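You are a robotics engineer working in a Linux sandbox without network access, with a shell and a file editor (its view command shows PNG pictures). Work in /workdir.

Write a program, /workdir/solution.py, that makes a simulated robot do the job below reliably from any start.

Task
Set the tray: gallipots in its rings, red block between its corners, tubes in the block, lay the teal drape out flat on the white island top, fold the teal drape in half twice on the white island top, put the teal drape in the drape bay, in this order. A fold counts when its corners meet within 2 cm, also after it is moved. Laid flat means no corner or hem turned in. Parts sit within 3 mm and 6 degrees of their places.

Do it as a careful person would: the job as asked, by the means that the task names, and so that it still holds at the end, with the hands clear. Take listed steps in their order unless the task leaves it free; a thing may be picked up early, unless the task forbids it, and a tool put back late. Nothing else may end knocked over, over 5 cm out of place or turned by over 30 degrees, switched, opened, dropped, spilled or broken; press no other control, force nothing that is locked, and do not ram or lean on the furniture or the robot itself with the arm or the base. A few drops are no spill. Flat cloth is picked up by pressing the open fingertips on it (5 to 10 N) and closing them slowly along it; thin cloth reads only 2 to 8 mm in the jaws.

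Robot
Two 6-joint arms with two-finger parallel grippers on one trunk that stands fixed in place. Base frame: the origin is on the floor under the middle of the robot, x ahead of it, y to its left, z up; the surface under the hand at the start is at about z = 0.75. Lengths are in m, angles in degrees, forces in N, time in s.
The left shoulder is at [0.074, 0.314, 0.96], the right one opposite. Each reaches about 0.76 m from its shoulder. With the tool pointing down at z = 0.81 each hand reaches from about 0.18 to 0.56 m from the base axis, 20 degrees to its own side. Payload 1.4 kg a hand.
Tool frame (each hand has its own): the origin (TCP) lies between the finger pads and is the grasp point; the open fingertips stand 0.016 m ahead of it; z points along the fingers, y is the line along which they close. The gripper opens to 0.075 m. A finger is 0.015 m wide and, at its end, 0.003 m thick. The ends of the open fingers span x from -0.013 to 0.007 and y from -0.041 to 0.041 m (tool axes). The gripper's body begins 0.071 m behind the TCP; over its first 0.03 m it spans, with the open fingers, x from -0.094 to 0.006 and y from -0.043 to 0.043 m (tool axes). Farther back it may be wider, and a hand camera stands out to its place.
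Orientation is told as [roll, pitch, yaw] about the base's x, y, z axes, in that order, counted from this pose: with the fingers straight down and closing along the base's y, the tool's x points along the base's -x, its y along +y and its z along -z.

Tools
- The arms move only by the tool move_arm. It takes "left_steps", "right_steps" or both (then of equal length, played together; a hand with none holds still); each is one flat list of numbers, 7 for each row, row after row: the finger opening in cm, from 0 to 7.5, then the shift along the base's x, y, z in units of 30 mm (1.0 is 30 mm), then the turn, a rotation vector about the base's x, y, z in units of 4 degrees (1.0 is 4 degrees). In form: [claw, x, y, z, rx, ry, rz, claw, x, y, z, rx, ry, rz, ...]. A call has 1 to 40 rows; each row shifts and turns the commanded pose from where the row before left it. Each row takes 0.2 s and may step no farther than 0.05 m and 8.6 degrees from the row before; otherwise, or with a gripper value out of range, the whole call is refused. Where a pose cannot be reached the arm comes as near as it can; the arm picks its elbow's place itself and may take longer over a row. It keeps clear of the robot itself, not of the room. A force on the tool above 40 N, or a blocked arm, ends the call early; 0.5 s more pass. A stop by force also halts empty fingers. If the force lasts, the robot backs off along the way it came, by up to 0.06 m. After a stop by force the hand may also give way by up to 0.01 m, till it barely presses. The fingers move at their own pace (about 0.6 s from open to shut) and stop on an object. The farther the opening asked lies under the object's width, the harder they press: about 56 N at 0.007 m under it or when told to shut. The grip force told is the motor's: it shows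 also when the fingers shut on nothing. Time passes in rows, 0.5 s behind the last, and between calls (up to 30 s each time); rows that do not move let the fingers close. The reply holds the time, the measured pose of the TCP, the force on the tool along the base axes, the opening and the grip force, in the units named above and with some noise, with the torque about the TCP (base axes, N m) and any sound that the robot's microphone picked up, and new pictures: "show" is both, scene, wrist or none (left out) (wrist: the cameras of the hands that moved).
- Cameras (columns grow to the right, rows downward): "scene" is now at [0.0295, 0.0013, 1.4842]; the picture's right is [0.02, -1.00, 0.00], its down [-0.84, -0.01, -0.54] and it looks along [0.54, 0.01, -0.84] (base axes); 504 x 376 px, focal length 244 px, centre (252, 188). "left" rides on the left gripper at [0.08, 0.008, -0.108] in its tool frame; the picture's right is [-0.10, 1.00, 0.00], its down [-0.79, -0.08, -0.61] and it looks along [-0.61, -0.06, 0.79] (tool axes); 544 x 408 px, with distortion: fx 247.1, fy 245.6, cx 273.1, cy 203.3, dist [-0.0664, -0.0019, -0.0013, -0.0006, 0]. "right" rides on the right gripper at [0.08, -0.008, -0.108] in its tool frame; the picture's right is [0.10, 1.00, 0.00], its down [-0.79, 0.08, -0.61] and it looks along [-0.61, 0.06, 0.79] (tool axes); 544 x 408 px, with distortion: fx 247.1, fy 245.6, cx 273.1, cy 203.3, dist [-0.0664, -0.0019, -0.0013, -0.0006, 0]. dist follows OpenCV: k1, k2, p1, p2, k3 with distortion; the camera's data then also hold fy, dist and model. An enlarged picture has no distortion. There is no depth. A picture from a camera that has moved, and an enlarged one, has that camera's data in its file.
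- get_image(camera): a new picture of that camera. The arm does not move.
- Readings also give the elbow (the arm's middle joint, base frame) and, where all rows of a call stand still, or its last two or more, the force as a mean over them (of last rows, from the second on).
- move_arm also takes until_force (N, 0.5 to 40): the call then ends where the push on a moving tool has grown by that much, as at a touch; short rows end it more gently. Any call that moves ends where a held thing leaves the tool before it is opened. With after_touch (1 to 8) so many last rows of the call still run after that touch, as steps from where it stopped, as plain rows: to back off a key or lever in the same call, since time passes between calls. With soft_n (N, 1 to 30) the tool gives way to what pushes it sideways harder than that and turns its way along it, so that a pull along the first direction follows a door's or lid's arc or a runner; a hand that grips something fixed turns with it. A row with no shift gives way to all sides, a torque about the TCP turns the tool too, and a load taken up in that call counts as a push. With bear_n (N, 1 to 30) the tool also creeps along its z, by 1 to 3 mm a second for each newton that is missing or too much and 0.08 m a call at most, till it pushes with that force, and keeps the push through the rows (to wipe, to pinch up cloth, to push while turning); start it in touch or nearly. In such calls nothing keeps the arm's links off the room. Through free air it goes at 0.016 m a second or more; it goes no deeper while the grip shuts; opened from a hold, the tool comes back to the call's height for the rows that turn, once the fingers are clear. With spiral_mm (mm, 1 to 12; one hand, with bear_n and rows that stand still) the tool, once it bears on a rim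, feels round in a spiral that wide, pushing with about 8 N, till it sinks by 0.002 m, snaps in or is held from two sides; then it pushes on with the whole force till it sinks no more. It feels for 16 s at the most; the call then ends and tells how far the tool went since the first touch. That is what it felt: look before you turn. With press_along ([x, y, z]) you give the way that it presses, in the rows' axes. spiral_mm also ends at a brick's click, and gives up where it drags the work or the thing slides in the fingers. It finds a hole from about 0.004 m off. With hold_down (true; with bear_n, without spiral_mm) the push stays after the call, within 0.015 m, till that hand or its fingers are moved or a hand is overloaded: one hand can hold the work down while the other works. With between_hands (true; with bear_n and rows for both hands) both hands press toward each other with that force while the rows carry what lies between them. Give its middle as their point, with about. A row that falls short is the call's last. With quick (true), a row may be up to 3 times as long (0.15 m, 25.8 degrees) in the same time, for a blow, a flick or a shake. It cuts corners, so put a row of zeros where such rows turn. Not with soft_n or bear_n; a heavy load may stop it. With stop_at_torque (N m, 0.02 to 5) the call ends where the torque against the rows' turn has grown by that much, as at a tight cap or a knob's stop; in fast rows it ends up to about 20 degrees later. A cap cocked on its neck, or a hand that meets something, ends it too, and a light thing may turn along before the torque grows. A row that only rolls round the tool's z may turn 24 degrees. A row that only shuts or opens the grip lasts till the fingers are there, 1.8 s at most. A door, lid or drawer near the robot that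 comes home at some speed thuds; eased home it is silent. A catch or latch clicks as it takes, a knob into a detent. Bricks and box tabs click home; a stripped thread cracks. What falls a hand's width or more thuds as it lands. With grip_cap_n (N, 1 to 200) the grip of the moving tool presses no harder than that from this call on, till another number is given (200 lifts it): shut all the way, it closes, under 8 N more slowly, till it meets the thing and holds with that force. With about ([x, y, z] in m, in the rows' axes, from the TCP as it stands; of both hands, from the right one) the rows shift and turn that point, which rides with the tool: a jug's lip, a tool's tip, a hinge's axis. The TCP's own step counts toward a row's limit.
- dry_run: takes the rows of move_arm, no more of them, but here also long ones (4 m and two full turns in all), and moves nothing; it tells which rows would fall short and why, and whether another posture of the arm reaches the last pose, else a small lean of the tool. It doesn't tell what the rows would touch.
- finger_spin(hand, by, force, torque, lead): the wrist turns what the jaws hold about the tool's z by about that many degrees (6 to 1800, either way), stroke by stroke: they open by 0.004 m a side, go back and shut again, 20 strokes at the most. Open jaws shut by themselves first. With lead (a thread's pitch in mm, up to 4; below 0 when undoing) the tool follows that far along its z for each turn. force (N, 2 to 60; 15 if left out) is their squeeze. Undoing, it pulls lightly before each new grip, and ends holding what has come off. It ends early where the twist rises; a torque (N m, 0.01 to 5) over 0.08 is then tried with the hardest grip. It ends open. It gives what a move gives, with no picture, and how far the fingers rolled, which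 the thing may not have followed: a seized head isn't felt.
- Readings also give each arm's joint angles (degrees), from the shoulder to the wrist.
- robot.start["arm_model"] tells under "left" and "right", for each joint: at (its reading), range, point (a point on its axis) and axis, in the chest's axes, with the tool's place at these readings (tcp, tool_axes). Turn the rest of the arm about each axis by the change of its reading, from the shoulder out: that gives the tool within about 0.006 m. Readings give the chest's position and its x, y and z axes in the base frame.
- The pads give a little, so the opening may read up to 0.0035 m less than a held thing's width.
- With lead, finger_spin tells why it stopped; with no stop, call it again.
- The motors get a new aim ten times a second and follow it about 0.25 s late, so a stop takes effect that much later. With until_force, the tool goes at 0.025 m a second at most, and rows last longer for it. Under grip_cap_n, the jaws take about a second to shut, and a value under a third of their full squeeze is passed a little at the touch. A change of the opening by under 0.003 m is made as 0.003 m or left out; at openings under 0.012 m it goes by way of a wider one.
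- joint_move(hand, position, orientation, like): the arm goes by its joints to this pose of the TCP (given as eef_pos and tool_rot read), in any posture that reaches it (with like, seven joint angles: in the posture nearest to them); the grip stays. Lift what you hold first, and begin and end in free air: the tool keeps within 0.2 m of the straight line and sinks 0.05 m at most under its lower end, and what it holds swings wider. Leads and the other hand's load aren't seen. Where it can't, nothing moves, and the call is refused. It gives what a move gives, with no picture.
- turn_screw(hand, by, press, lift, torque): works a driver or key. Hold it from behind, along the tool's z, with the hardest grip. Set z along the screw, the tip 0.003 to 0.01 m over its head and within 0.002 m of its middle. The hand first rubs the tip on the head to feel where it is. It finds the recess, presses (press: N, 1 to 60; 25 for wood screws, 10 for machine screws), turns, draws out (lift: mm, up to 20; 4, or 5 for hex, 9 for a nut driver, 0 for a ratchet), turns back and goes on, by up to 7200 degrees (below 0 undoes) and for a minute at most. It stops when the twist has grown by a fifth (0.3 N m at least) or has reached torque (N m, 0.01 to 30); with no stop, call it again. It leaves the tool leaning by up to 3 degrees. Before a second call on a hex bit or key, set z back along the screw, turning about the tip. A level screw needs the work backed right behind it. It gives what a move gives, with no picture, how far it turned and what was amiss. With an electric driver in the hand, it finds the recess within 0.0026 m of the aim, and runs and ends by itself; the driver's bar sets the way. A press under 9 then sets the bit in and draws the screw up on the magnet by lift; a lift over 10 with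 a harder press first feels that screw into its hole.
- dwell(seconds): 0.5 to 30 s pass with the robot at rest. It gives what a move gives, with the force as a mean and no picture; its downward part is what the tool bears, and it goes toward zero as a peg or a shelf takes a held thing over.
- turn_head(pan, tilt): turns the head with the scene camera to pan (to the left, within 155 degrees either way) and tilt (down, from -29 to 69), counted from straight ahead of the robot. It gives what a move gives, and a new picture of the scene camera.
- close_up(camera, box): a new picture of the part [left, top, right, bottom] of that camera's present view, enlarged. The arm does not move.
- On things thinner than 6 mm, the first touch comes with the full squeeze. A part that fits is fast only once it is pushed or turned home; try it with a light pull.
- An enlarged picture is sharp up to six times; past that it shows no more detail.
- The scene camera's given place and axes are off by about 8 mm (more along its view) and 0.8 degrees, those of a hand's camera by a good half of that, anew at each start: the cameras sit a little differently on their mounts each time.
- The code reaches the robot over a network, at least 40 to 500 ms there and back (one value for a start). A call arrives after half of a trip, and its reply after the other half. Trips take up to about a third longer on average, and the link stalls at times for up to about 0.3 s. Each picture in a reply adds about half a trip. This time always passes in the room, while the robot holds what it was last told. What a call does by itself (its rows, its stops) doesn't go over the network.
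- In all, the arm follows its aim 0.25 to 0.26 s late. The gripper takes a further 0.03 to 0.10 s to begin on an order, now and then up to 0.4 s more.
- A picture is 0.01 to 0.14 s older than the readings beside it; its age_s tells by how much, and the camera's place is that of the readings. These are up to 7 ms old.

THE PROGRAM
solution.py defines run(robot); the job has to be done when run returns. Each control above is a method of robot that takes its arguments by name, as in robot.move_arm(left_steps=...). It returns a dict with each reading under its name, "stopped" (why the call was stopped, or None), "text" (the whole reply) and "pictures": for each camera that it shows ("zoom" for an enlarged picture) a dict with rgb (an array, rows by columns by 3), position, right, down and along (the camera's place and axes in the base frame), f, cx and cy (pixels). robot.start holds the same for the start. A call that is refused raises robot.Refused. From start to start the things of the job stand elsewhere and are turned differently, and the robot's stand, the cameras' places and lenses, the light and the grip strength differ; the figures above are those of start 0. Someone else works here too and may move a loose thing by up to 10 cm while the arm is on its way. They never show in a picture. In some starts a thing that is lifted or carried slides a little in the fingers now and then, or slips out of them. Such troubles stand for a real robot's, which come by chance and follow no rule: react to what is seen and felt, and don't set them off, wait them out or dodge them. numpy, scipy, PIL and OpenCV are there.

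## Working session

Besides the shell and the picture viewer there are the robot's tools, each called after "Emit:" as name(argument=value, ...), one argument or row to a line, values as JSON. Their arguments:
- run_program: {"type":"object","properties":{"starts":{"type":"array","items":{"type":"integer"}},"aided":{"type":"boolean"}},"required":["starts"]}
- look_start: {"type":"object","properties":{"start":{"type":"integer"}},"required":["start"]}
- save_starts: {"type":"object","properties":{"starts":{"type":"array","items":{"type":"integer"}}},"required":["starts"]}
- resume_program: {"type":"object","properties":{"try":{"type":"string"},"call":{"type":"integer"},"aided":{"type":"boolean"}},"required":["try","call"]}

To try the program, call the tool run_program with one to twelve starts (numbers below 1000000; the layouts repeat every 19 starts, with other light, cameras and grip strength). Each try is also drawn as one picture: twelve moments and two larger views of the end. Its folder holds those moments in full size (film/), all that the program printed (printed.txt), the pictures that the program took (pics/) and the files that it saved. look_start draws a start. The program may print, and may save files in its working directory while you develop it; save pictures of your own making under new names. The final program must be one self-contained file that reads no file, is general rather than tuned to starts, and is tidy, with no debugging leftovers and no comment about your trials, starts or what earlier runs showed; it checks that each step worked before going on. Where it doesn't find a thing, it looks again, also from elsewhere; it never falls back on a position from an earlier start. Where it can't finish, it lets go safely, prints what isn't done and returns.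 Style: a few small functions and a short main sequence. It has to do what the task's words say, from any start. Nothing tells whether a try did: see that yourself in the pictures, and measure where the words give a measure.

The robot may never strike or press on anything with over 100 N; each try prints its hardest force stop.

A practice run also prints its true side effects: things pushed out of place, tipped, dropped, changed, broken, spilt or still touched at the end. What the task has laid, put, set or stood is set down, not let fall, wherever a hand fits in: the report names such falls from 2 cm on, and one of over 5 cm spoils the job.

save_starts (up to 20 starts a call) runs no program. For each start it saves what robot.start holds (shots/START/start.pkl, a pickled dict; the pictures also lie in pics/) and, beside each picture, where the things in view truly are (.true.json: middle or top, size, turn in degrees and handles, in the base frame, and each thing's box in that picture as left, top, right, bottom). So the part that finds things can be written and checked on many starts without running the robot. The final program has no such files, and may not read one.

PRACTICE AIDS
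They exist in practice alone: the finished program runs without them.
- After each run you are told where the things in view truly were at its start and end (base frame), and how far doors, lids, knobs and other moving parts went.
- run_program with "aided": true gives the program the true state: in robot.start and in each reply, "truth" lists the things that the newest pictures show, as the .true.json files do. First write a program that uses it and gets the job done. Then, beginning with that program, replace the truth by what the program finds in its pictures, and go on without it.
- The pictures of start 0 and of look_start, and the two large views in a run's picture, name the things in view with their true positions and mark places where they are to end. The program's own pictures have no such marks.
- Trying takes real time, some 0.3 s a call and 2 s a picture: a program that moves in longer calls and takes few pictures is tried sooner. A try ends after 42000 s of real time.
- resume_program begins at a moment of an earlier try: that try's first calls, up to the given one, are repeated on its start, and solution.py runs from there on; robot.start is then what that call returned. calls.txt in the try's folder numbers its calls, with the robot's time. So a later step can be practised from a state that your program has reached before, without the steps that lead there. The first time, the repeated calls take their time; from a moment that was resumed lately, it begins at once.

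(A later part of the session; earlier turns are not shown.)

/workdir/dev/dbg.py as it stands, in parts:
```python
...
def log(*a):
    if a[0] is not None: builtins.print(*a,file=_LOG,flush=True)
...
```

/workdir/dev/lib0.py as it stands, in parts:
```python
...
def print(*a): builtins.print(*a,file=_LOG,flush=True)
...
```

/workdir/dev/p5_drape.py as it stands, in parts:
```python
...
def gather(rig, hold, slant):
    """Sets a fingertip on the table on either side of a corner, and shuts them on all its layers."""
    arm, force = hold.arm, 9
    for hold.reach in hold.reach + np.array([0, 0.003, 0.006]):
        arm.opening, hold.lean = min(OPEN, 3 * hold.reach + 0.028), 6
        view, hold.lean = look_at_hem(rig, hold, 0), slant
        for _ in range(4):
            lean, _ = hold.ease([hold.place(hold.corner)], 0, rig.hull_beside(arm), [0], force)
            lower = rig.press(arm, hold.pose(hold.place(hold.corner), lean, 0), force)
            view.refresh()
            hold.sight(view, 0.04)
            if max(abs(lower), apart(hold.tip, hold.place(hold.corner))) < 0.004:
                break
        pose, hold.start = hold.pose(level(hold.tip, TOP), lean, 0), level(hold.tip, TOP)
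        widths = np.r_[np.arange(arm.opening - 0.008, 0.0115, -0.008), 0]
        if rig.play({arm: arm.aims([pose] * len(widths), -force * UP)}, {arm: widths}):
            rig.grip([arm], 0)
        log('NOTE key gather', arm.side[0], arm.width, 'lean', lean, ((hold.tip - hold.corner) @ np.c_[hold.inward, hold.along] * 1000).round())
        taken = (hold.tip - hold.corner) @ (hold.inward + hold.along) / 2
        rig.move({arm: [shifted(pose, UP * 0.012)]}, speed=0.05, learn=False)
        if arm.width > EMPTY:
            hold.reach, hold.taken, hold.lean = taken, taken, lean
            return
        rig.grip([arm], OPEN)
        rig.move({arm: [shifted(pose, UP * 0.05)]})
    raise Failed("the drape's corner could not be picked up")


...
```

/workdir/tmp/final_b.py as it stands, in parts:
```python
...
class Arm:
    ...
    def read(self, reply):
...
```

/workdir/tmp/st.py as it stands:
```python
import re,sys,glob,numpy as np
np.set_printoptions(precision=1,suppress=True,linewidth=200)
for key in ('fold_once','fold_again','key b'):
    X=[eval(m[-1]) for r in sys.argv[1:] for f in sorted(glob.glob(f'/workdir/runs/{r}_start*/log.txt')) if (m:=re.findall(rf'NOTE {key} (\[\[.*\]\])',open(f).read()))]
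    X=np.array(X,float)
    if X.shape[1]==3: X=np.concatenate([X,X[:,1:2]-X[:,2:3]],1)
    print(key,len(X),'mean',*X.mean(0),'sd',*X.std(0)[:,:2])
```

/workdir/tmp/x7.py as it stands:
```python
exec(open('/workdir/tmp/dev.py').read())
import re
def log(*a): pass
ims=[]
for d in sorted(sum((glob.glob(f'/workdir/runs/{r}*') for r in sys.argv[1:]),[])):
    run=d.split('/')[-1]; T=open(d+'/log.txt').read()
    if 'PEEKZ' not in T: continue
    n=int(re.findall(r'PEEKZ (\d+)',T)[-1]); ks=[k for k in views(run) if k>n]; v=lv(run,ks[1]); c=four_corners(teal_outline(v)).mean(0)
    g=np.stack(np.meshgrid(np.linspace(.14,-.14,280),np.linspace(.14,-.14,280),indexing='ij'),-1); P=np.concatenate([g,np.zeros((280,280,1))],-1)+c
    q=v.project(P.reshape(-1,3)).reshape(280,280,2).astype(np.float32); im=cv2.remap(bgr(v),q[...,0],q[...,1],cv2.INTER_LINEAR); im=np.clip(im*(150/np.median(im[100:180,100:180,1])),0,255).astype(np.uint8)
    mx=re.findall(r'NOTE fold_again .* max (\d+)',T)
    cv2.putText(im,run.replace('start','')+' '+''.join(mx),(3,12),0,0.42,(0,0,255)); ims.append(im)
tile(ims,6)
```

Emit:
run_program(
  starts=[199,201,203,204,205,168,151,197,207,164,193,187],
  aided=true,
)

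```text
start 199: the program ran to its end; ended at 438 s after 251 calls; force stops 0; side effects: none; picture: runs/164_start199/film.png
truly, at the start (base frame, m): steel gallipot middle [0.295, 0.306, 0.765], turned -78.0 degrees; steel gallipot middle [0.361, 0.283, 0.765], turned -91.0 degrees; red tube block middle [0.435, 0.279, 0.764], turned -99.0 degrees; flushing tube middle [0.529, 0.255, 0.794], turned -75.0 degrees; flushing tube middle [0.571, 0.266, 0.794], turned -75.0 degrees; teal drape middle [0.462, -0.344, 0.756], its own corners [[0.314, -0.248, 0.751], [0.423, -0.584, 0.751], [0.583, -0.43, 0.751], [0.482, -0.108, 0.751]], 48% lying open; white island top top [0.475, -0.265, 0.75], turned -90.0 degrees; drape bay top [0.486, 0.08, 0.754], turned -90.0 degrees; transfer tray middle [0.428, 0.08, 0.76], turned -90.0 degrees; island labels drawer middle [0.36, 0.015, 0.617], slid to 0.0 (shut 0.0, open 0.361); white tube stand middle [0.55, 0.261, 0.763], turned -75.0 degrees
truly, at the end (base frame, m): steel gallipot middle [0.295, 0.306, 0.765], turned -78.0 degrees; steel gallipot middle [0.361, 0.283, 0.765], turned -91.0 degrees; red tube block middle [0.435, 0.279, 0.764], turned -99.0 degrees; flushing tube middle [0.529, 0.255, 0.794], turned -75.0 degrees; flushing tube middle [0.571, 0.266, 0.794], turned -75.0 degrees; teal drape middle [0.474, 0.087, 0.76], its own corners [[0.557, -0.017, 0.757], [0.561, -0.012, 0.757], [0.553, -0.01, 0.76], [0.554, -0.015, 0.755]], 25% lying open; white island top top [0.475, -0.265, 0.75], turned -90.0 degrees; drape bay top [0.486, 0.08, 0.754], turned -90.0 degrees; island denuding drawer middle [0.36, -0.595, 0.617], slid to 0.0 (shut 0.0, open 0.361)
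truly, parts that move: island labels drawer slides from 0 (shut) to 361 (open) mm: 0 at the start, 0 to 0 on the way, 0 at the end; island denuding drawer slides from 0 (shut) to 361 (open) mm: 0 at the start, 0 to 0 on the way, 0 at the end; island tissue drawer slides from 0 (shut) to 361 (open) mm: 0 at the start, 0 to 0 on the way, 0 at the end; island third cable flap turns from 0 (shut) to 95 (open) degrees: -0 at the start, -0 to -0 on the way, -0 at the end; island blocks drawer slides from 0 (shut) to 361 (open) mm: 0 at the start, 0 to 0 on the way, 0 at the end; island fourth cable flap turns from 0 (shut) to 95 (open) degrees: -0 at the start, -0 to -0 on the way, -0 at the end

start 201: the program ran to its end; ended at 465 s after 242 calls; force stops 0; side effects: none; picture: runs/164_start201/film.png
truly, at the start (base frame, m): steel gallipot middle [0.26, 0.421, 0.765], turned 161.0 degrees; steel gallipot middle [0.35, 0.411, 0.765], turned -94.0 degrees; red tube block middle [0.465, 0.419, 0.764], turned 109.0 degrees; flushing tube middle [0.581, 0.422, 0.794], turned -111.0 degrees; flushing tube middle [0.623, 0.407, 0.794], turned -111.0 degrees; teal drape middle [0.469, -0.171, 0.756], its own corners [[0.376, -0.021, 0.751], [0.332, -0.371, 0.751], [0.543, -0.3, 0.751], [0.587, 0.035, 0.751]], 47% lying open; white island top top [0.475, -0.115, 0.75], turned -90.0 degrees; drape bay top [0.486, 0.23, 0.754], turned -90.0 degrees; transfer tray middle [0.428, 0.23, 0.76], turned -90.0 degrees; island labels drawer middle [0.36, 0.165, 0.617], slid to 0.0 (shut 0.0, open 0.361)
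truly, at the end (base frame, m): steel gallipot middle [0.26, 0.421, 0.765], turned 161.0 degrees; steel gallipot middle [0.35, 0.411, 0.765], turned -94.0 degrees; red tube block middle [0.465, 0.419, 0.764], turned 109.0 degrees; flushing tube middle [0.581, 0.422, 0.794], turned -111.0 degrees; flushing tube middle [0.623, 0.407, 0.794], turned -111.0 degrees; teal drape middle [0.478, 0.235, 0.76], its own corners [[0.559, 0.129, 0.757], [0.564, 0.133, 0.757], [0.554, 0.131, 0.76], [0.557, 0.133, 0.755]], 26% lying open; white island top top [0.475, -0.115, 0.75], turned -90.0 degrees; drape bay top [0.486, 0.23, 0.754], turned -90.0 degrees; yellow carry incubator lid middle [0.329, -0.855, 0.913], turned to -0.0 degrees (shut 0.0, open 95.0); island denuding drawer middle [0.36, -0.445, 0.617], slid to 0.0 (shut 0.0, open 0.361); yellow carry incubator middle [0.34, -0.855, 0.838], turned 90.0 degrees; yellow carry incubator power switch middle [0.472, -0.793, 0.807], turned to -11.0 degrees (shut -11.0, open 11.0); yellow carry incubator latch middle [0.447, -0.855, 0.933], turned to 0.0 degrees (shut 0.0, open 90.0); transfer tray middle [0.428, 0.23, 0.76], turned -90.0 degrees
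truly, parts that move: island labels drawer slides from 0 (shut) to 361 (open) mm: 0 at the start, 0 to 0 on the way, 0 at the end; island denuding drawer slides from 0 (shut) to 361 (open) mm: 0 at the start, 0 to 0 on the way, 0 at the end; yellow carry incubator lid turns from 0 (shut) to 95 (open) degrees: -0 at the start, -0 to -0 on the way, -0 at the end; yellow carry incubator latch turns from 0 (shut) to 90 (open) degrees: 0 at the start, 0 to 0 on the way, 0 at the end; island tissue drawer slides from 0 (shut) to 361 (open) mm: 0 at the start, 0 to 0 on the way, 0 at the end; island fourth cable flap turns from 0 (shut) to 95 (open) degrees: -0 at the start, -0 to -0 on the way, -0 at the end; island blocks drawer slides from 0 (shut) to 361 (open) mm: 0 at the start, 0 to 0 on the way, 0 at the end; island third cable flap turns from 0 (shut) to 95 (open) degrees: -0 at the start, -0 to -0 on the way, -0 at the end

start 203: the program ran to its end; ended at 489 s after 255 calls; force stops 0; side effects: none; picture: runs/164_start203/film.png
truly, at the start (base frame, m): steel gallipot middle [0.247, 0.454, 0.765], turned 100.0 degrees; steel gallipot middle [0.361, 0.408, 0.765], turned -108.0 degrees; red tube block middle [0.432, 0.428, 0.764], turned -86.0 degrees; flushing tube middle [0.516, 0.416, 0.794], turned -62.0 degrees; flushing tube middle [0.555, 0.437, 0.794], turned -62.0 degrees; teal drape middle [0.36, -0.146, 0.756], its own corners [[0.237, -0.018, 0.751], [0.267, -0.37, 0.751], [0.458, -0.257, 0.751], [0.432, 0.08, 0.751]], 47% lying open; white island top top [0.475, -0.115, 0.75], turned -90.0 degrees; drape bay top [0.486, 0.23, 0.754], turned -90.0 degrees; transfer tray middle [0.428, 0.23, 0.76], turned -90.0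 degrees; island labels drawer middle [0.36, 0.165, 0.617], slid to 0.0 (shut 0.0, open 0.361); white tube stand middle [0.535, 0.427, 0.763], turned -62.0 degrees
truly, at the end (base frame, m): steel gallipot middle [0.247, 0.454, 0.765], turned 100.0 degrees; steel gallipot middle [0.361, 0.408, 0.765], turned -108.0 degrees; red tube block middle [0.432, 0.428, 0.764], turned -86.0 degrees; flushing tube middle [0.516, 0.416, 0.794], turned -62.0 degrees; flushing tube middle [0.555, 0.437, 0.794], turned -62.0 degrees; teal drape middle [0.477, 0.236, 0.76], its own corners [[0.554, 0.132, 0.757], [0.553, 0.128, 0.759], [0.544, 0.125, 0.76], [0.558, 0.135, 0.755]], 25% lying open; white island top top [0.475, -0.115, 0.75], turned -90.0 degrees; drape bay top [0.486, 0.23, 0.754], turned -90.0 degrees; yellow carry incubator lid middle [0.329, -0.855, 0.913], turned to -0.0 degrees (shut 0.0, open 95.0); island denuding drawer middle [0.36, -0.445, 0.617], slid to 0.0 (shut 0.0, open 0.361); yellow carry incubator middle [0.34, -0.855, 0.838], turned 90.0 degrees; yellow carry incubator power switch middle [0.472, -0.793, 0.807], turned to -11.0 degrees (shut -11.0, open 11.0); yellow carry incubator latch middle [0.447, -0.855, 0.933], turned to 0.0 degrees (shut 0.0, open 90.0); white tube stand middle [0.535, 0.427, 0.763], turned -62.0 degrees; transfer tray middle [0.428, 0.23, 0.76], turned -90.0 degrees
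truly, parts that move: island labels drawer slides from 0 (shut) to 361 (open) mm: 0 at the start, 0 to 0 on the way, 0 at the end; island denuding drawer slides from 0 (shut) to 361 (open) mm: 0 at the start, 0 to 0 on the way, 0 at the end; yellow carry incubator lid turns from 0 (shut) to 95 (open) degrees: -0 at the start, -0 to -0 on the way, -0 at the end; yellow carry incubator latch turns from 0 (shut) to 90 (open) degrees: 0 at the start, 0 to 0 on the way, 0 at the end; island tissue drawer slides from 0 (shut) to 361 (open) mm: 0 at the start, 0 to 0 on the way, 0 at the end; island blocks drawer slides from 0 (shut) to 361 (open) mm: 0 at the start, 0 to 0 on the way, 0 at the end; island fourth cable flap turns from 0 (shut) to 95 (open) degrees: -0 at the start, -0 to -0 on the way, -0 at the end; island third cable flap turns from 0 (shut) to 95 (open) degrees: -0 at the start, -0 to -0 on the way, -0 at the end

start 204: the program ran to its end; ended at 419 s after 248 calls; force stops 0; side effects: none; picture: runs/164_start204/film.png
truly, at the start (base frame, m): steel gallipot middle [0.297, 0.261, 0.765], turned -72.0 degrees; steel gallipot middle [0.381, 0.255, 0.765], turned 105.0 degrees; red tube block middle [0.491, 0.275, 0.764], turned -83.0 degrees; flushing tube middle [0.564, 0.294, 0.794], turned -93.0 degrees; flushing tube middle [0.608, 0.292, 0.794], turned -93.0 degrees; teal drape middle [0.379, -0.332, 0.756], its own corners [[0.26, -0.202, 0.751], [0.279, -0.554, 0.751], [0.473, -0.445, 0.751], [0.458, -0.109, 0.751]], 47% lying open; white island top top [0.475, -0.265, 0.75], turned -90.0 degrees; drape bay top [0.486, 0.08, 0.754], turned -90.0 degrees; transfer tray middle [0.428, 0.08, 0.76], turned -90.0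 degrees; island labels drawer middle [0.36, 0.015, 0.617], slid to 0.0 (shut 0.0, open 0.361); white tube stand middle [0.586, 0.293, 0.763], turned -93.0 degrees
truly, at the end (base frame, m): steel gallipot middle [0.297, 0.261, 0.765], turned -72.0 degrees; steel gallipot middle [0.381, 0.255, 0.765], turned 105.0 degrees; red tube block middle [0.491, 0.275, 0.764], turned -83.0 degrees; flushing tube middle [0.564, 0.294, 0.794], turned -93.0 degrees; flushing tube middle [0.608, 0.292, 0.794], turned -93.0 degrees; teal drape middle [0.484, 0.081, 0.759], its own corners [[0.55, -0.037, 0.757], [0.555, -0.027, 0.758], [0.544, -0.028, 0.76], [0.549, -0.038, 0.755]], 26% lying open; white island top top [0.475, -0.265, 0.75], turned -90.0 degrees; drape bay top [0.486, 0.08, 0.754], turned -90.0 degrees; island denuding drawer middle [0.36, -0.595, 0.617], slid to 0.0 (shut 0.0, open 0.361)
truly, parts that move: island labels drawer slides from 0 (shut) to 361 (open) mm: 0 at the start, 0 to 0 on the way, 0 at the end; island denuding drawer slides from 0 (shut) to 361 (open) mm: 0 at the start, 0 to 0 on the way, 0 at the end; island blocks drawer slides from 0 (shut) to 361 (open) mm: 0 at the start, 0 to 0 on the way, 0 at the end; island fourth cable flap turns from 0 (shut) to 95 (open) degrees: -0 at the start, -0 to -0 on the way, -0 at the end; island third cable flap turns from 0 (shut) to 95 (open) degrees: -0 at the start, -0 to -0 on the way, -0 at the end

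start 205: the program ran to its end; ended at 453 s after 262 calls; force stops 0; side effects: none; picture: runs/164_start205/film.png
truly, at the start (base frame, m): steel gallipot middle [0.284, 0.257, 0.765], turned -91.0 degrees; steel gallipot middle [0.36, 0.287, 0.765], turned 32.0 degrees; red tube block middle [0.437, 0.266, 0.764], turned -104.0 degrees; flushing tube middle [0.498, 0.283, 0.794], turned -99.0 degrees; flushing tube middle [0.542, 0.276, 0.794], turned -99.0 degrees; teal drape middle [0.414, -0.339, 0.756], its own corners [[0.265, -0.245, 0.751], [0.379, -0.579, 0.751], [0.537, -0.422, 0.751], [0.43, -0.102, 0.751]], 48% lying open; white island top top [0.475, -0.265, 0.75], turned -90.0 degrees; drape bay top [0.486, 0.08, 0.754], turned -90.0 degrees; transfer tray middle [0.428, 0.08, 0.76], turned -90.0 degrees; white tube stand middle [0.52, 0.279, 0.763], turned -99.0 degrees; island labels drawer middle [0.36, 0.015, 0.617], slid to 0.0 (shut 0.0, open 0.361)
truly, at the end (base frame, m): steel gallipot middle [0.284, 0.257, 0.765], turned -91.0 degrees; steel gallipot middle [0.36, 0.287, 0.765], turned 32.0 degrees; red tube block middle [0.437, 0.266, 0.764], turned -104.0 degrees; flushing tube middle [0.498, 0.283, 0.794], turned -99.0 degrees; flushing tube middle [0.542, 0.276, 0.794], turned -99.0 degrees; teal drape middle [0.472, 0.086, 0.76], its own corners [[0.542, -0.031, 0.759], [0.547, -0.017, 0.758], [0.533, -0.02, 0.76], [0.536, -0.035, 0.755]], 26% lying open; white island top top [0.475, -0.265, 0.75], turned -90.0 degrees; drape bay top [0.486, 0.08, 0.754], turned -90.0 degrees; island denuding drawer middle [0.36, -0.595, 0.617], slid to 0.0 (shut 0.0, open 0.361)
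truly, parts that move: island labels drawer slides from 0 (shut) to 361 (open) mm: 0 at the start, 0 to 0 on the way, 0 at the end; island denuding drawer slides from 0 (shut) to 361 (open) mm: 0 at the start, 0 to 0 on the way, 0 at the end; island tissue drawer slides from 0 (shut) to 361 (open) mm: 0 at the start, 0 to 0 on the way, 0 at the end; island blocks drawer slides from 0 (shut) to 361 (open) mm: 0 at the start, 0 to 0 on the way, 0 at the end; island third cable flap turns from 0 (shut) to 95 (open) degrees: -0 at the start, -0 to -0 on the way, -0 at the end; island fourth cable flap turns from 0 (shut) to 95 (open) degrees: -0 at the start, -0 to -0 on the way, -0 at the end

start 168: the program ran to its end; ended at 531 s after 252 calls; force stops 0; side effects: none; picture: runs/164_start168/film.png
truly, at the start (base frame, m): steel gallipot middle [0.262, 0.363, 0.765], turned -61.0 degrees; steel gallipot middle [0.371, 0.385, 0.765], turned -90.0 degrees; red tube block middle [0.444, 0.384, 0.764], turned -98.0 degrees; flushing tube middle [0.533, 0.353, 0.794], turned -83.0 degrees; flushing tube middle [0.577, 0.358, 0.794], turned -83.0 degrees; teal drape middle [0.407, -0.274, 0.756], its own corners [[0.333, -0.114, 0.751], [0.246, -0.456, 0.751], [0.464, -0.411, 0.751], [0.549, -0.084, 0.751]], 48% lying open; white island top top [0.475, -0.165, 0.75], turned -90.0 degrees; drape bay top [0.486, 0.18, 0.754], turned -90.0 degrees; transfer tray middle [0.428, 0.18, 0.76], turned -90.0 degrees; white tube stand middle [0.555, 0.356, 0.763], turned -83.0 degrees; island labels drawer middle [0.36, 0.115, 0.617], slid to 0.0 (shut 0.0, open 0.361)
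truly, at the end (base frame, m): steel gallipot middle [0.262, 0.363, 0.765], turned -61.0 degrees; steel gallipot middle [0.371, 0.385, 0.765], turned -90.0 degrees; red tube block middle [0.444, 0.384, 0.764], turned -98.0 degrees; flushing tube middle [0.533, 0.353, 0.794], turned -83.0 degrees; flushing tube middle [0.577, 0.358, 0.794], turned -83.0 degrees; teal drape middle [0.48, 0.192, 0.76], its own corners [[0.561, 0.091, 0.756], [0.56, 0.091, 0.757], [0.554, 0.086, 0.757], [0.554, 0.089, 0.755]], 25% lying open; white island top top [0.475, -0.165, 0.75], turned -90.0 degrees; drape bay top [0.486, 0.18, 0.754], turned -90.0 degrees; island denuding drawer middle [0.36, -0.495, 0.617], slid to 0.0 (shut 0.0, open 0.361); yellow carry incubator lid middle [0.329, -0.905, 0.913], turned to -0.0 degrees (shut 0.0, open 95.0); yellow carry incubator middle [0.34, -0.905, 0.838], turned 90.0 degrees; yellow carry incubator power switch middle [0.472, -0.843, 0.807], turned to -11.0 degrees (shut -11.0, open 11.0)
truly, parts that move: island labels drawer slides from 0 (shut) to 361 (open) mm: 0 at the start, 0 to 0 on the way, 0 at the end; island denuding drawer slides from 0 (shut) to 361 (open) mm: 0 at the start, 0 to 0 on the way, 0 at the end; yellow carry incubator lid turns from 0 (shut) to 95 (open) degrees: -0 at the start, -0 to -0 on the way, -0 at the end; island tissue drawer slides from 0 (shut) to 361 (open) mm: 0 at the start, 0 to 0 on the way, 0 at the end; island blocks drawer slides from 0 (shut) to 361 (open) mm: 0 at the start, 0 to 0 on the way, 0 at the end; yellow carry incubator latch turns from 0 (shut) to 90 (open) degrees: 0 at the start, 0 to 0 on the way, 0 at the end; island fourth cable flap turns from 0 (shut) to 95 (open) degrees: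 -0 at the start, -0 to -0 on the way, -0 at the end; island third cable flap turns from 0 (shut) to 95 (open) degrees: -0 at the start, -0 to -0 on the way, -0 at the end

start 151: the program ran to its end; ended at 416 s after 247 calls; force stops 0; side effects: none; picture: runs/164_start151/film.png
truly, at the start (base frame, m): steel gallipot middle [0.264, 0.394, 0.765], turned 2.0 degrees; steel gallipot middle [0.339, 0.383, 0.765], turned -96.0 degrees; red tube block middle [0.463, 0.364, 0.764], turned -113.0 degrees; flushing tube middle [0.559, 0.379, 0.794], turned -73.0 degrees; flushing tube middle [0.601, 0.392, 0.794], turned -73.0 degrees; teal drape middle [0.411, -0.253, 0.756], its own corners [[0.267, -0.152, 0.751], [0.363, -0.491, 0.751], [0.529, -0.342, 0.751], [0.439, -0.018, 0.751]], 48% lying open; white island top top [0.475, -0.165, 0.75], turned -90.0 degrees; drape bay top [0.486, 0.18, 0.754], turned -90.0 degrees; transfer tray middle [0.428, 0.18, 0.76], turned -90.0 degrees; island labels drawer middle [0.36, 0.115, 0.617], slid to 0.0 (shut 0.0, open 0.361)
truly, at the end (base frame, m): steel gallipot middle [0.264, 0.394, 0.765], turned 2.0 degrees; steel gallipot middle [0.339, 0.383, 0.765], turned -96.0 degrees; red tube block middle [0.463, 0.364, 0.764], turned -113.0 degrees; flushing tube middle [0.559, 0.379, 0.794], turned -73.0 degrees; flushing tube middle [0.601, 0.392, 0.794], turned -73.0 degrees; teal drape middle [0.484, 0.194, 0.761], its own corners [[0.566, 0.091, 0.757], [0.572, 0.094, 0.757], [0.565, 0.092, 0.76], [0.566, 0.097, 0.755]], 24% lying open; white island top top [0.475, -0.165, 0.75], turned -90.0 degrees; drape bay top [0.486, 0.18, 0.754], turned -90.0 degrees; island denuding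 drawer middle [0.36, -0.495, 0.617], slid to 0.0 (shut 0.0, open 0.361); yellow carry incubator lid middle [0.329, -0.905, 0.913], turned to -0.0 degrees (shut 0.0, open 95.0); yellow carry incubator middle [0.34, -0.905, 0.838], turned 90.0 degrees
truly, parts that move: island labels drawer slides from 0 (shut) to 361 (open) mm: 0 at the start, 0 to 0 on the way, 0 at the end; island denuding drawer slides from 0 (shut) to 361 (open) mm: 0 at the start, 0 to 0 on the way, 0 at the end; yellow carry incubator lid turns from 0 (shut) to 95 (open) degrees: -0 at the start, -0 to -0 on the way, -0 at the end; island tissue drawer slides from 0 (shut) to 361 (open) mm: 0 at the start, 0 to 0 on the way, 0 at the end; island blocks drawer slides from 0 (shut) to 361 (open) mm: 0 at the start, 0 to 0 on the way, 0 at the end; island third cable flap turns from 0 (shut) to 95 (open) degrees: -0 at the start, -0 to -0 on the way, -0 at the end; island fourth cable flap turns from 0 (shut) to 95 (open) degrees: -0 at the start, -0 to -0 on the way, -0 at the end

start 197: the program ran to its end; ended at 459 s after 245 calls; force stops 0; side effects: none; picture: runs/164_start197/film.png
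truly, at the start (base frame, m): steel gallipot middle [0.292, 0.447, 0.765], turned -98.0 degrees; steel gallipot middle [0.354, 0.402, 0.765], turned -90.0 degrees; red tube block middle [0.469, 0.431, 0.764], turned -92.0 degrees; flushing tube middle [0.595, 0.449, 0.794], turned -102.0 degrees; flushing tube middle [0.638, 0.44, 0.794], turned -102.0 degrees; teal drape middle [0.428, -0.198, 0.756], its own corners [[0.322, -0.057, 0.751], [0.308, -0.41, 0.751], [0.512, -0.32, 0.751], [0.527, 0.017, 0.751]], 47% lying open; white island top top [0.525, -0.115, 0.75], turned -90.0 degrees; drape bay top [0.536, 0.23, 0.754], turned -90.0 degrees; transfer tray middle [0.478, 0.23, 0.76], turned -90.0 degrees; island labels drawer middle [0.41, 0.165, 0.617], slid to 0.0 (shut 0.0, open 0.361)
truly, at the end (base frame, m): steel gallipot middle [0.292, 0.447, 0.765], turned -98.0 degrees; steel gallipot middle [0.354, 0.402, 0.765], turned -90.0 degrees; red tube block middle [0.469, 0.431, 0.764], turned -92.0 degrees; flushing tube middle [0.595, 0.449, 0.794], turned -102.0 degrees; flushing tube middle [0.638, 0.44, 0.794], turned -102.0 degrees; teal drape middle [0.527, 0.239, 0.761], its own corners [[0.614, 0.135, 0.758], [0.62, 0.149, 0.758], [0.61, 0.148, 0.761], [0.607, 0.132, 0.756]], 25% lying open; white island top top [0.525, -0.115, 0.75], turned -90.0 degrees; drape bay top [0.536, 0.23, 0.754], turned -90.0 degrees; yellow carry incubator lid middle [0.379, -0.855, 0.913], turned to -0.0 degrees (shut 0.0, open 95.0); island denuding drawer middle [0.41, -0.445, 0.617], slid to 0.0 (shut 0.0, open 0.361); yellow carry incubator middle [0.39, -0.855, 0.838], turned 90.0 degrees; yellow carry incubator power switch middle [0.522, -0.793, 0.807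], turned to -11.0 degrees (shut -11.0, open 11.0)
truly, parts that move: island labels drawer slides from 0 (shut) to 361 (open) mm: 0 at the start, 0 to 0 on the way, 0 at the end; yellow carry incubator lid turns from 0 (shut) to 95 (open) degrees: -0 at the start, -0 to -0 on the way, -0 at the end; island denuding drawer slides from 0 (shut) to 361 (open) mm: 0 at the start, 0 to 0 on the way, 0 at the end; island tissue drawer slides from 0 (shut) to 361 (open) mm: 0 at the start, 0 to 0 on the way, 0 at the end; island blocks drawer slides from 0 (shut) to 361 (open) mm: 0 at the start, 0 to 0 on the way, 0 at the end; island fourth cable flap turns from 0 (shut) to 95 (open) degrees: -0 at the start, -0 to -0 on the way, -0 at the end; island third cable flap turns from 0 (shut) to 95 (open) degrees: -0 at the start, -0 to -0 on the way, -0 at the end; yellow carry incubator latch turns from 0 (shut) to 90 (open) degrees: 0 at the start, 0 to 0 on the way, 0 at the end

start 207: the program ran to its end; ended at 533 s after 251 calls; force stops 0; side effects: none; picture: runs/164_start207/film.png
truly, at the start (base frame, m): steel gallipot middle [0.27, 0.384, 0.765], turned -102.0 degrees; steel gallipot middle [0.338, 0.396, 0.765], turned 77.0 degrees; red tube block middle [0.433, 0.363, 0.764], turned -89.0 degrees; flushing tube middle [0.504, 0.361, 0.794], turned -74.0 degrees; flushing tube middle [0.546, 0.373, 0.794], turned -74.0 degrees; teal drape middle [0.376, -0.252, 0.756], its own corners [[0.3, -0.092, 0.751], [0.216, -0.435, 0.751], [0.434, -0.387, 0.751], [0.516, -0.061, 0.751]], 48% lying open; white island top top [0.475, -0.165, 0.75], turned -90.0 degrees; drape bay top [0.486, 0.18, 0.754], turned -90.0 degrees; transfer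 tray middle [0.428, 0.18, 0.76], turned -90.0 degrees; island labels drawer middle [0.36, 0.115, 0.617], slid to 0.0 (shut 0.0, open 0.361); white tube stand middle [0.525, 0.367, 0.763], turned -74.0 degrees
truly, at the end (base frame, m): steel gallipot middle [0.27, 0.384, 0.765], turned -102.0 degrees; steel gallipot middle [0.338, 0.396, 0.765], turned 77.0 degrees; red tube block middle [0.433, 0.363, 0.764], turned -89.0 degrees; flushing tube middle [0.504, 0.361, 0.794], turned -74.0 degrees; flushing tube middle [0.546, 0.373, 0.794], turned -74.0 degrees; teal drape middle [0.489, 0.189, 0.76], its own corners [[0.575, 0.089, 0.757], [0.574, 0.085, 0.758], [0.568, 0.086, 0.76], [0.569, 0.091, 0.755]], 25% lying open; white island top top [0.475, -0.165, 0.75], turned -90.0 degrees; drape bay top [0.486, 0.18, 0.754], turned -90.0 degrees; island denuding drawer middle [0.36, -0.495, 0.617], slid to 0.0 (shut 0.0, open 0.361); yellow carry incubator lid middle [0.329, -0.905, 0.913], turned to -0.0 degrees (shut 0.0, open 95.0); white tube stand middle [0.525, 0.367, 0.763], turned -74.0 degrees; yellow carry incubator middle [0.34, -0.905, 0.838], turned 90.0 degrees
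truly, parts that move: island labels drawer slides from 0 (shut) to 361 (open) mm: 0 at the start, 0 to 0 on the way, 0 at the end; island denuding drawer slides from 0 (shut) to 361 (open) mm: 0 at the start, 0 to 0 on the way, 0 at the end; yellow carry incubator lid turns from 0 (shut) to 95 (open) degrees: -0 at the start, -0 to -0 on the way, -0 at the end; island tissue drawer slides from 0 (shut) to 361 (open) mm: 0 at the start, 0 to 0 on the way, 0 at the end; island blocks drawer slides from 0 (shut) to 361 (open) mm: 0 at the start, 0 to 0 on the way, 0 at the end; island fourth cable flap turns from 0 (shut) to 95 (open) degrees: -0 at the start, -0 to -0 on the way, -0 at the end; island third cable flap turns from 0 (shut) to 95 (open) degrees: -0 at the start, -0 to -0 on the way, -0 at the end

start 164: the program ran to its end; ended at 469 s after 246 calls; force stops 0; side effects: none; picture: runs/164_start164/film.png
truly, at the start (base frame, m): steel gallipot middle [0.283, 0.428, 0.765], turned 62.0 degrees; steel gallipot middle [0.395, 0.436, 0.765], turned -93.0 degrees; red tube block middle [0.462, 0.448, 0.764], turned -90.0 degrees; flushing tube middle [0.583, 0.406, 0.794], turned -89.0 degrees; flushing tube middle [0.627, 0.407, 0.794], turned -89.0 degrees; teal drape middle [0.436, -0.18, 0.756], its own corners [[0.328, -0.041, 0.751], [0.319, -0.394, 0.751], [0.522, -0.301, 0.751], [0.532, 0.036, 0.751]], 48% lying open; white island top top [0.475, -0.115, 0.75], turned -90.0 degrees; drape bay top [0.486, 0.23, 0.754], turned -90.0 degrees; transfer tray middle [0.428, 0.23, 0.76], turned -90.0 degrees; island labels drawer middle [0.36, 0.165, 0.617], slid to 0.0 (shut 0.0, open 0.361)
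truly, at the end (base frame, m): steel gallipot middle [0.283, 0.428, 0.765], turned 62.0 degrees; steel gallipot middle [0.395, 0.436, 0.765], turned -93.0 degrees; red tube block middle [0.462, 0.448, 0.764], turned -90.0 degrees; flushing tube middle [0.583, 0.406, 0.794], turned -89.0 degrees; flushing tube middle [0.627, 0.407, 0.794], turned -89.0 degrees; teal drape middle [0.477, 0.232, 0.76], its own corners [[0.552, 0.126, 0.757], [0.558, 0.129, 0.757], [0.548, 0.124, 0.76], [0.552, 0.122, 0.755]], 24% lying open; white island top top [0.475, -0.115, 0.75], turned -90.0 degrees; drape bay top [0.486, 0.23, 0.754], turned -90.0 degrees; yellow carry incubator lid middle [0.329, -0.855, 0.913], turned to -0.0 degrees (shut 0.0, open 95.0); yellow carry incubator middle [0.34, -0.855, 0.838], turned 90.0 degrees; island denuding drawer middle [0.36, -0.445, 0.617], slid to 0.0 (shut 0.0, open 0.361); transfer tray middle [0.428, 0.23, 0.76], turned -90.0 degrees; yellow carry incubator power switch middle [0.472, -0.793, 0.807], turned to -11.0 degrees (shut -11.0, open 11.0); yellow carry incubator latch middle [0.447, -0.855, 0.933], turned to 0.0 degrees (shut 0.0, open 90.0)
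truly, parts that move: island labels drawer slides from 0 (shut) to 361 (open) mm: 0 at the start, 0 to 0 on the way, 0 at the end; island denuding drawer slides from 0 (shut) to 361 (open) mm: 0 at the start, 0 to 0 on the way, 0 at the end; yellow carry incubator lid turns from 0 (shut) to 95 (open) degrees: -0 at the start, -0 to -0 on the way, -0 at the end; yellow carry incubator latch turns from 0 (shut) to 90 (open) degrees: 0 at the start, 0 to 0 on the way, 0 at the end; island tissue drawer slides from 0 (shut) to 361 (open) mm: 0 at the start, 0 to 0 on the way, 0 at the end; island blocks drawer slides from 0 (shut) to 361 (open) mm: 0 at the start, 0 to 0 on the way, 0 at the end; island fourth cable flap turns from 0 (shut) to 95 (open) degrees: -0 at the start, -0 to -0 on the way, -0 at the end; island third cable flap turns from 0 (shut) to 95 (open) degrees: -0 at the start, -0 to -0 on the way, -0 at the end

start 193: the program ran to its end; ended at 486 s after 281 calls; force stops 0; side effects: none; picture: runs/164_start193/film.png
truly, at the start (base frame, m): steel gallipot middle [0.314, 0.423, 0.765], turned 122.0 degrees; steel gallipot middle [0.399, 0.449, 0.765], turned -63.0 degrees; red tube block middle [0.531, 0.421, 0.764], turned -99.0 degrees; flushing tube middle [0.629, 0.447, 0.794], turned -86.0 degrees; flushing tube middle [0.673, 0.45, 0.794], turned -86.0 degrees; teal drape middle [0.429, -0.178, 0.756], its own corners [[0.363, -0.015, 0.751], [0.259, -0.352, 0.751], [0.479, -0.318, 0.751], [0.58, 0.004, 0.751]], 47% lying open; white island top top [0.525, -0.115, 0.75], turned -90.0 degrees; drape bay top [0.536, 0.23, 0.754], turned -90.0 degrees; transfer tray middle [0.478, 0.23, 0.76], turned -90.0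 degrees; island labels drawer middle [0.41, 0.165, 0.617], slid to 0.0 (shut 0.0, open 0.361)
truly, at the end (base frame, m): steel gallipot middle [0.314, 0.423, 0.765], turned 122.0 degrees; steel gallipot middle [0.399, 0.449, 0.765], turned -63.0 degrees; red tube block middle [0.531, 0.421, 0.764], turned -99.0 degrees; flushing tube middle [0.629, 0.447, 0.794], turned -86.0 degrees; flushing tube middle [0.673, 0.45, 0.794], turned -86.0 degrees; teal drape middle [0.517, 0.248, 0.761], its own corners [[0.595, 0.14, 0.757], [0.585, 0.142, 0.758], [0.578, 0.141, 0.761], [0.596, 0.137, 0.755]], 24% lying open; white island top top [0.525, -0.115, 0.75], turned -90.0 degrees; drape bay top [0.536, 0.23, 0.754], turned -90.0 degrees; yellow carry incubator lid middle [0.379, -0.855, 0.913], turned to -0.0 degrees (shut 0.0, open 95.0); yellow carry incubator middle [0.39, -0.855, 0.838], turned 90.0 degrees; island denuding drawer middle [0.41, -0.445, 0.617], slid to 0.0 (shut 0.0, open 0.361); yellow carry incubator latch middle [0.497, -0.855, 0.933], turned to 0.0 degrees (shut 0.0, open 90.0); yellow carry incubator power switch middle [0.522, -0.793, 0.807], turned to -11.0 degrees (shut -11.0, open 11.0)
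truly, parts that move: island labels drawer slides from 0 (shut) to 361 (open) mm: 0 at the start, 0 to 0 on the way, 0 at the end; island denuding drawer slides from 0 (shut) to 361 (open) mm: 0 at the start, 0 to 0 on the way, 0 at the end; yellow carry incubator lid turns from 0 (shut) to 95 (open) degrees: -0 at the start, -0 to -0 on the way, -0 at the end; island tissue drawer slides from 0 (shut) to 361 (open) mm: 0 at the start, 0 to 0 on the way, 0 at the end; island blocks drawer slides from 0 (shut) to 361 (open) mm: 0 at the start, 0 to 0 on the way, 0 at the end; yellow carry incubator latch turns from 0 (shut) to 90 (open) degrees: 0 at the start, 0 to 0 on the way, 0 at the end; yellow carry incubator power switch turns from -11 (shut) to 11 (open) degrees: -11 at the start, -11 to -11 on the way, -11 at the end; island fourth cable flap turns from 0 (shut) to 95 (open) degrees: -0 at the start, -0 to -0 on the way, -0 at the end

start 187: the program ran to its end; ended at 445 s after 253 calls; force stops 0; side effects: none; picture: runs/164_start187/film.png
truly, at the start (base frame, m): steel gallipot middle [0.262, 0.363, 0.765], turned -61.0 degrees; steel gallipot middle [0.371, 0.385, 0.765], turned -90.0 degrees; red tube block middle [0.444, 0.384, 0.764], turned -98.0 degrees; flushing tube middle [0.533, 0.353, 0.794], turned -83.0 degrees; flushing tube middle [0.577, 0.358, 0.794], turned -83.0 degrees; teal drape middle [0.407, -0.274, 0.756], its own corners [[0.333, -0.114, 0.751], [0.246, -0.456, 0.751], [0.464, -0.411, 0.751], [0.549, -0.084, 0.751]], 48% lying open; drape bay top [0.486, 0.18, 0.754], turned -90.0 degrees; transfer tray middle [0.428, 0.18, 0.76], turned -90.0 degrees; island labels drawer middle [0.36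, 0.115, 0.617], slid to 0.0 (shut 0.0, open 0.361); white tube stand middle [0.555, 0.356, 0.763], turned -83.0 degrees
truly, at the end (base frame, m): steel gallipot middle [0.262, 0.363, 0.765], turned -61.0 degrees; steel gallipot middle [0.371, 0.385, 0.765], turned -90.0 degrees; red tube block middle [0.444, 0.384, 0.764], turned -98.0 degrees; flushing tube middle [0.533, 0.353, 0.794], turned -83.0 degrees; flushing tube middle [0.577, 0.358, 0.794], turned -83.0 degrees; teal drape middle [0.478, 0.179, 0.761], its own corners [[0.553, 0.072, 0.757], [0.559, 0.071, 0.758], [0.545, 0.068, 0.76], [0.551, 0.074, 0.755]], 25% lying open; white island top top [0.475, -0.165, 0.75], turned -90.0 degrees; drape bay top [0.486, 0.18, 0.754], turned -90.0 degrees; island denuding drawer middle [0.36, -0.495, 0.617], slid to 0.0 (shut 0.0, open 0.361); yellow carry incubator lid middle [0.329, -0.905, 0.913], turned to -0.0 degrees (shut 0.0, open 95.0); yellow carry incubator middle [0.34, -0.905, 0.838], turned 90.0 degrees; yellow carry incubator power switch middle [0.472, -0.843, 0.807], turned to -11.0 degrees (shut -11.0, open 11.0)
truly, parts that move: island labels drawer slides from 0 (shut) to 361 (open) mm: 0 at the start, 0 to 0 on the way, 0 at the end; island denuding drawer slides from 0 (shut) to 361 (open) mm: 0 at the start, 0 to 0 on the way, 0 at the end; yellow carry incubator lid turns from 0 (shut) to 95 (open) degrees: -0 at the start, -0 to -0 on the way, -0 at the end; island tissue drawer slides from 0 (shut) to 361 (open) mm: 0 at the start, 0 to 0 on the way, 0 at the end; island blocks drawer slides from 0 (shut) to 361 (open) mm: 0 at the start, 0 to 0 on the way, 0 at the end; yellow carry incubator latch turns from 0 (shut) to 90 (open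) degrees: 0 at the start, 0 to 0 on the way, 0 at the end; island fourth cable flap turns from 0 (shut) to 95 (open) degrees: -0 at the start, -0 to -0 on the way, -0 at the end; island third cable flap turns from 0 (shut) to 95 (open) degrees: -0 at the start, -0 to -0 on the way, -0 at the end
```

```bash
cd /workdir; for d in runs/164_start*; do echo "${d##*start}: $(grep -h -E 'key (hang|home|draw|RETRY|missed|lip|p |b )' $d/log.txt | sed 's/NOTE key //; s/ off.*//; s/, /,/g' | tr '\n' ';')"; done; python3 tmp/st.py 164; python3 tmp/x7.py 164
```

```text
151: hang [418,422] C [40,3,43] D [3,9,49];home -4 bias [0,5];p [[-1,-8,1],[5,-4,2],[1,-5,5]] max 8;b [[0,-6,2],[6,-3,2],[-1,-5,5]] max 7;
164: hang [411,417] C [42,-9,49] D [14,-11,38];lip 479;home -2 bias [0,7];p [[-2,2,2],[3,6,2],[-3,1,7]] max 9;b [[0,4,2],[6,7,2],[-4,2,5]] max 11;
168: hang [422,422] C [33,-4,54] D [-1,0,52];home 0 bias [1,4];p [[6,-4,2],[1,-3,3],[2,-7,4]] max 8;b [[7,2,1],[6,2,2],[0,-3,2]] max 8;
187: hang [425,419] C [28,-10,52] D [-14,-7,41];lip 307;home -4 bias [0,0];p [[1,-5,2],[7,-6,3],[-3,-9,5]] max 10;b [[2,-2,2],[8,-3,3],[-6,-6,5]] max 14;
193: hang [415,427] C [28,-14,56] D [3,-15,41];lip 209;missed;home 5 bias [0,4];p [[1,1,2],[-9,1,3],[-14,-1,6]] max 15;b [[-1,3,2],[-11,5,3],[-18,4,6]] max 19;
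197: hang [415,413] C [39,0,45] D [20,1,44];home 1 bias [0,12];p [[7,1,2],[11,14,2],[8,19,5]] max 21;b [[7,3,2],[13,17,2],[3,16,5]] max 21;
199: hang [420,418] C [21,-8,50] D [8,0,42];home 1 bias [1,15];p [[3,-3,2],[5,-1,2],[6,4,5]] max 8;b [[3,-2,2],[7,3,2],[-1,5,5]] max 8;
201: hang [411,416] C [32,-4,36] D [13,1,30];home -4 bias [0,4];p [[0,-7,2],[5,-3,2],[-1,-4,6]] max 7;b [[2,-4,2],[7,0,2],[-3,-2,5]] max 10;
203: hang [416,418] C [39,-9,50] D [19,-4,39];lip 163;home 2 bias [0,-2];p [[-7,-6,2],[-7,-9,4],[-13,-13,5]] max 19;b [[-4,-3,2],[-5,-7,4],[-14,-10,5]] max 17;
204: hang [419,422] C [-9,-8,54] D [2,-7,42];home 3 bias [0,7];p [[0,-4,2],[6,6,3],[2,6,6]] max 11;b [[1,1,2],[6,11,3],[-5,10,5]] max 12;
205: hang [426,419] C [42,-8,52] D [-1,-2,43];home 3 bias [1,18];p [[7,1,5],[12,13,3],[4,13,6]] max 17;b [[6,4,4],[11,18,3],[-3,15,5]] max 21;
207: hang [420,418] C [28,-17,51] D [18,-12,38];home -1 bias [0,2];p [[4,-5,2],[3,-9,3],[1,-6,5]] max 9;b [[6,-2,2],[5,-6,3],[-1,-5,5]] max 8;
fold_once 12 mean [-14.6  -3.4  20.3] [ 5.4 12.3 14.2] sd [11.9  8.7] [3.1 1.6]
fold_again 12 mean [ 1.6 -3.1  2.2] [3.5 0.4 2.7] [-0.8 -0.2  5.4] [ 4.3  0.6 -2.8] sd [3.9 3.3] [6.  7.5] [6.5 8.9] [3.1 3.3]
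key b 12 mean [ 2.4 -0.2  2.1] [4.9 3.7 2.6] [-4.4  1.8  4.8] [ 9.3  1.9 -2.2] sd [3.4 3.3] [6.3 8. ] [5.7 8.1] [2.6 2. ]
```

View /workdir/tmp/m.png

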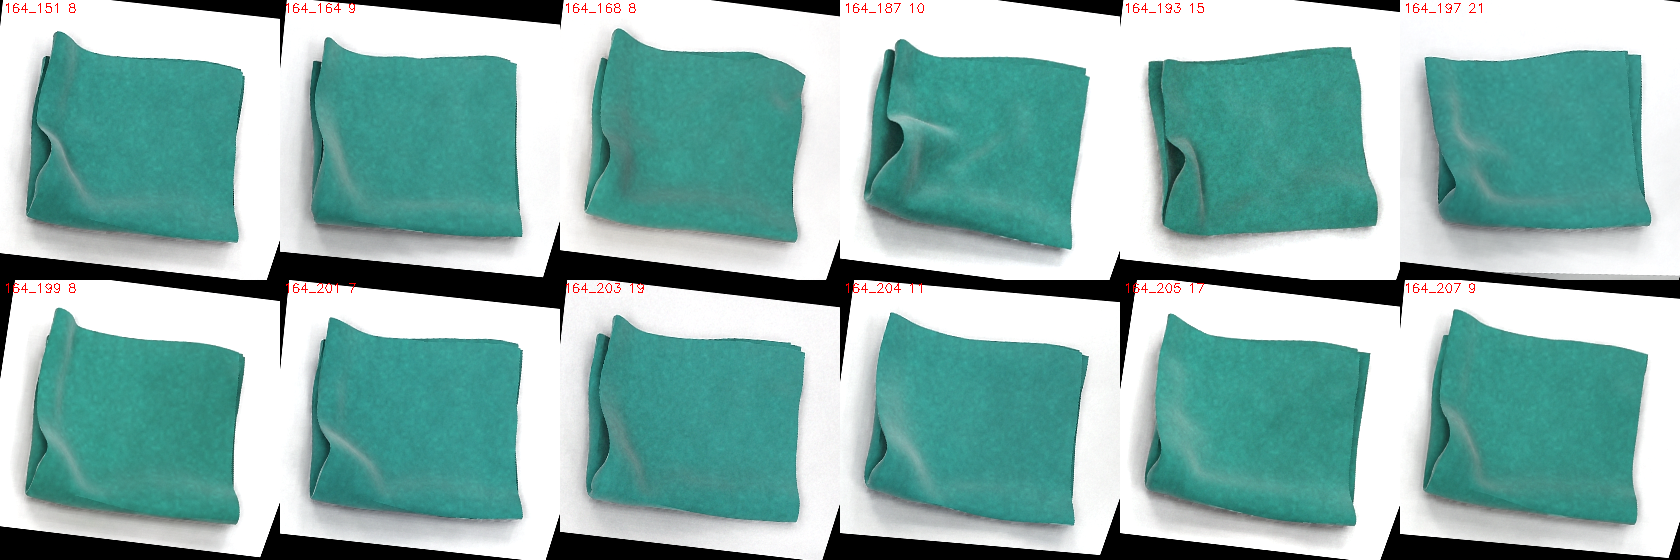

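```bash
cd /workdir && cat > tmp/z17.py <<'EOF'
import re,sys,glob,numpy as np
np.set_printoptions(precision=2,suppress=True,linewidth=200)
A=[]
for r in sys.argv[1:]:
    R=[]
    for f in sorted(glob.glob(f'/workdir/runs/{r}_start*/log.txt')):
        T=open(f).read()
        m=re.findall(r'key home (-?\d+) bias (\[.*?\])',T); p=re.findall(r'key p (\[\[.*\]\])',T)
        if not m or not p: continue
        P=np.array(eval(p[-1])); e=P[1:].mean(0)-P[0]/2
        o=[int(x) for x in re.findall(r'overhang (-?\d+)',T)][-2:]; fe=[int(x) for x in re.findall(r'felt . (-?\d+)',T)][-2:]
        R.append([eval(m[-1][1])[1],e[1],np.mean(o)-(6 if int(r)<163 else 0) if o else np.nan,*(fe or [0,0]),e[0]+int(m[-1][0])])
    R=np.array(R); print(r); print(R.T.round())
    print('sd end',R[:,1].std(),'sd without',(R[:,1]-R[:,0]).std(),'mean without',(R[:,1]-R[:,0]).mean(),np.polyfit(R[:,0],R[:,1],1))
    used=R[:,2]+6 if int(r)<163 else 0.7*R[:,2]+8
    if int(r)>=162: A.append(np.c_[R[:,0]-R[:,1],R[:,0]-used,R[:,2:]])
A=np.vstack(A); A=A[np.isfinite(A).all(1)]
for cols in ([],[1],[2],[1,2],[1,2,4],[1,2,3,4]):
    X=np.c_[A[:,cols],np.ones(len(A))]; b=np.linalg.lstsq(X,A[:,0],rcond=None)[0]; print(cols,b,(A[:,0]-X@b).std().round(1))
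print(A.mean(0),A.std(0))
EOF
python3 tmp/z17.py 160 161 162 164
```

```text
160
[[ 10.   0. -12. -16. -12. -11.  -1.   1. -25.  -2. -15.  21.]
 [ 14.  -0. -12.  -4. -14.  -7.  -4.  -7. -30.  -1.  -9.  26.]
 [ 16.  19.  11.   6.  15.  11.  14.  11.  16.  17.  22.  19.]
 [  0.   0.   0.   0.   0.   0.   0.   0.   0.   0.   0.   0.]
 [  0.   0.   0.   0.   0.   0.   0.   0.   0.   0.   0.   0.]
 [ -4.  -4.  -0.   2.  -5.  -4.   0.  -2.  -8.  -2.   2.   0.]]
sd end 13.281343953916043 sd without 5.229955119841427 mean without 0.9583333333333334 [1.01 1.03]
161
[[-17. -12.   6.   1.  -7.   6.   0.   1.  -4.   5.  -3.]
 [-22.  -3.  14.  -8.   1.  -1.  -4.   2.   9.  -3.   9.]
 [ 14.  14.  19.  22.  19.  21.  nan  10.  18.  19.  26.]
 [  0.   0.   0.   0.   0.   0.   0.   0.   0.   0.   0.]
 [  0.   0.   0.   0.   0.   0.   0.   0.   0.   0.   0.]
 [-28.  -2.   7.  -6.   4.   1.  10.  -2.   8.   6.   6.]]
sd end 9.28163564952743 sd without 8.146387933534491 mean without 1.5 [0.7  0.84]
162
[[  2.   3.   6.  14. -16.   7.  11.   6.  15.  10.  14.  12.]
 [  7.  -1.   2.  10.  -3.   4.   6.   8.   6.  14.  10.   2.]
 [ 15.  16.  16.  26.  -2.  18.  20.  14.  20.  20.  20.  28.]
 [  2.  -2.   1.  -1.  -3.  -5.  -1.  -2.  -2.  -4.  -1.   1.]
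 [-11. -22. -13.  -5.  -9.  -7. -15.   9.  -8.  -7.   0. -14.]
 [ -4.   5.  -4.  -4.  -8.  18.  -4.  -7.  -4.   2.  -1.  -3.]]
sd end 4.661269200073684 sd without 6.229828560152269 mean without -1.5416666666666667 [0.37 2.87]
164
[[  5.   7.   4.   0.   4.  12.  15.   4.  -2.   7.  18.   2.]
 [ -0.   2.  -3.  -5.  -0.  16.   3.   0.  -8.   8.  12.  -5.]
 [ 17.  16.  10.   7.  32.  26.  30.  17.  12.  22.  20.  18.]
 [ -1.   4.  -3.  -2.   3.  -2.  -3.   2.   1.  -1.   1.  -2.]
 [-20. -12.  -4.  -5. -19.  -6.  -7.  -8.  -3. -12.  -9.  -7.]
 [ -0.  -1.  -2.  -2.  -7.   7.   5.  -2.  -4.   7.   8.  -1.]]
sd end 6.962199524735141 sd without 3.8260800944163322 mean without -4.666666666666667 [ 1.02 -4.79]
[] [3.1] 5.4
[1] [0.25 7.02] 5.3
[2] [ 0.34 -3.15] 4.8
[1, 2] [0.34 0.37 1.71] 4.6
[1, 2, 4] [ 0.41  0.36 -0.13  1.87] 4.5
[1, 2, 3, 4] [ 0.41  0.35  0.14 -0.12  2.25] 4.5
[  3.1  -15.73  18.25  -0.83  -8.92  -0.27] [5.4  4.21 7.23 2.21 6.5  5.78]
```

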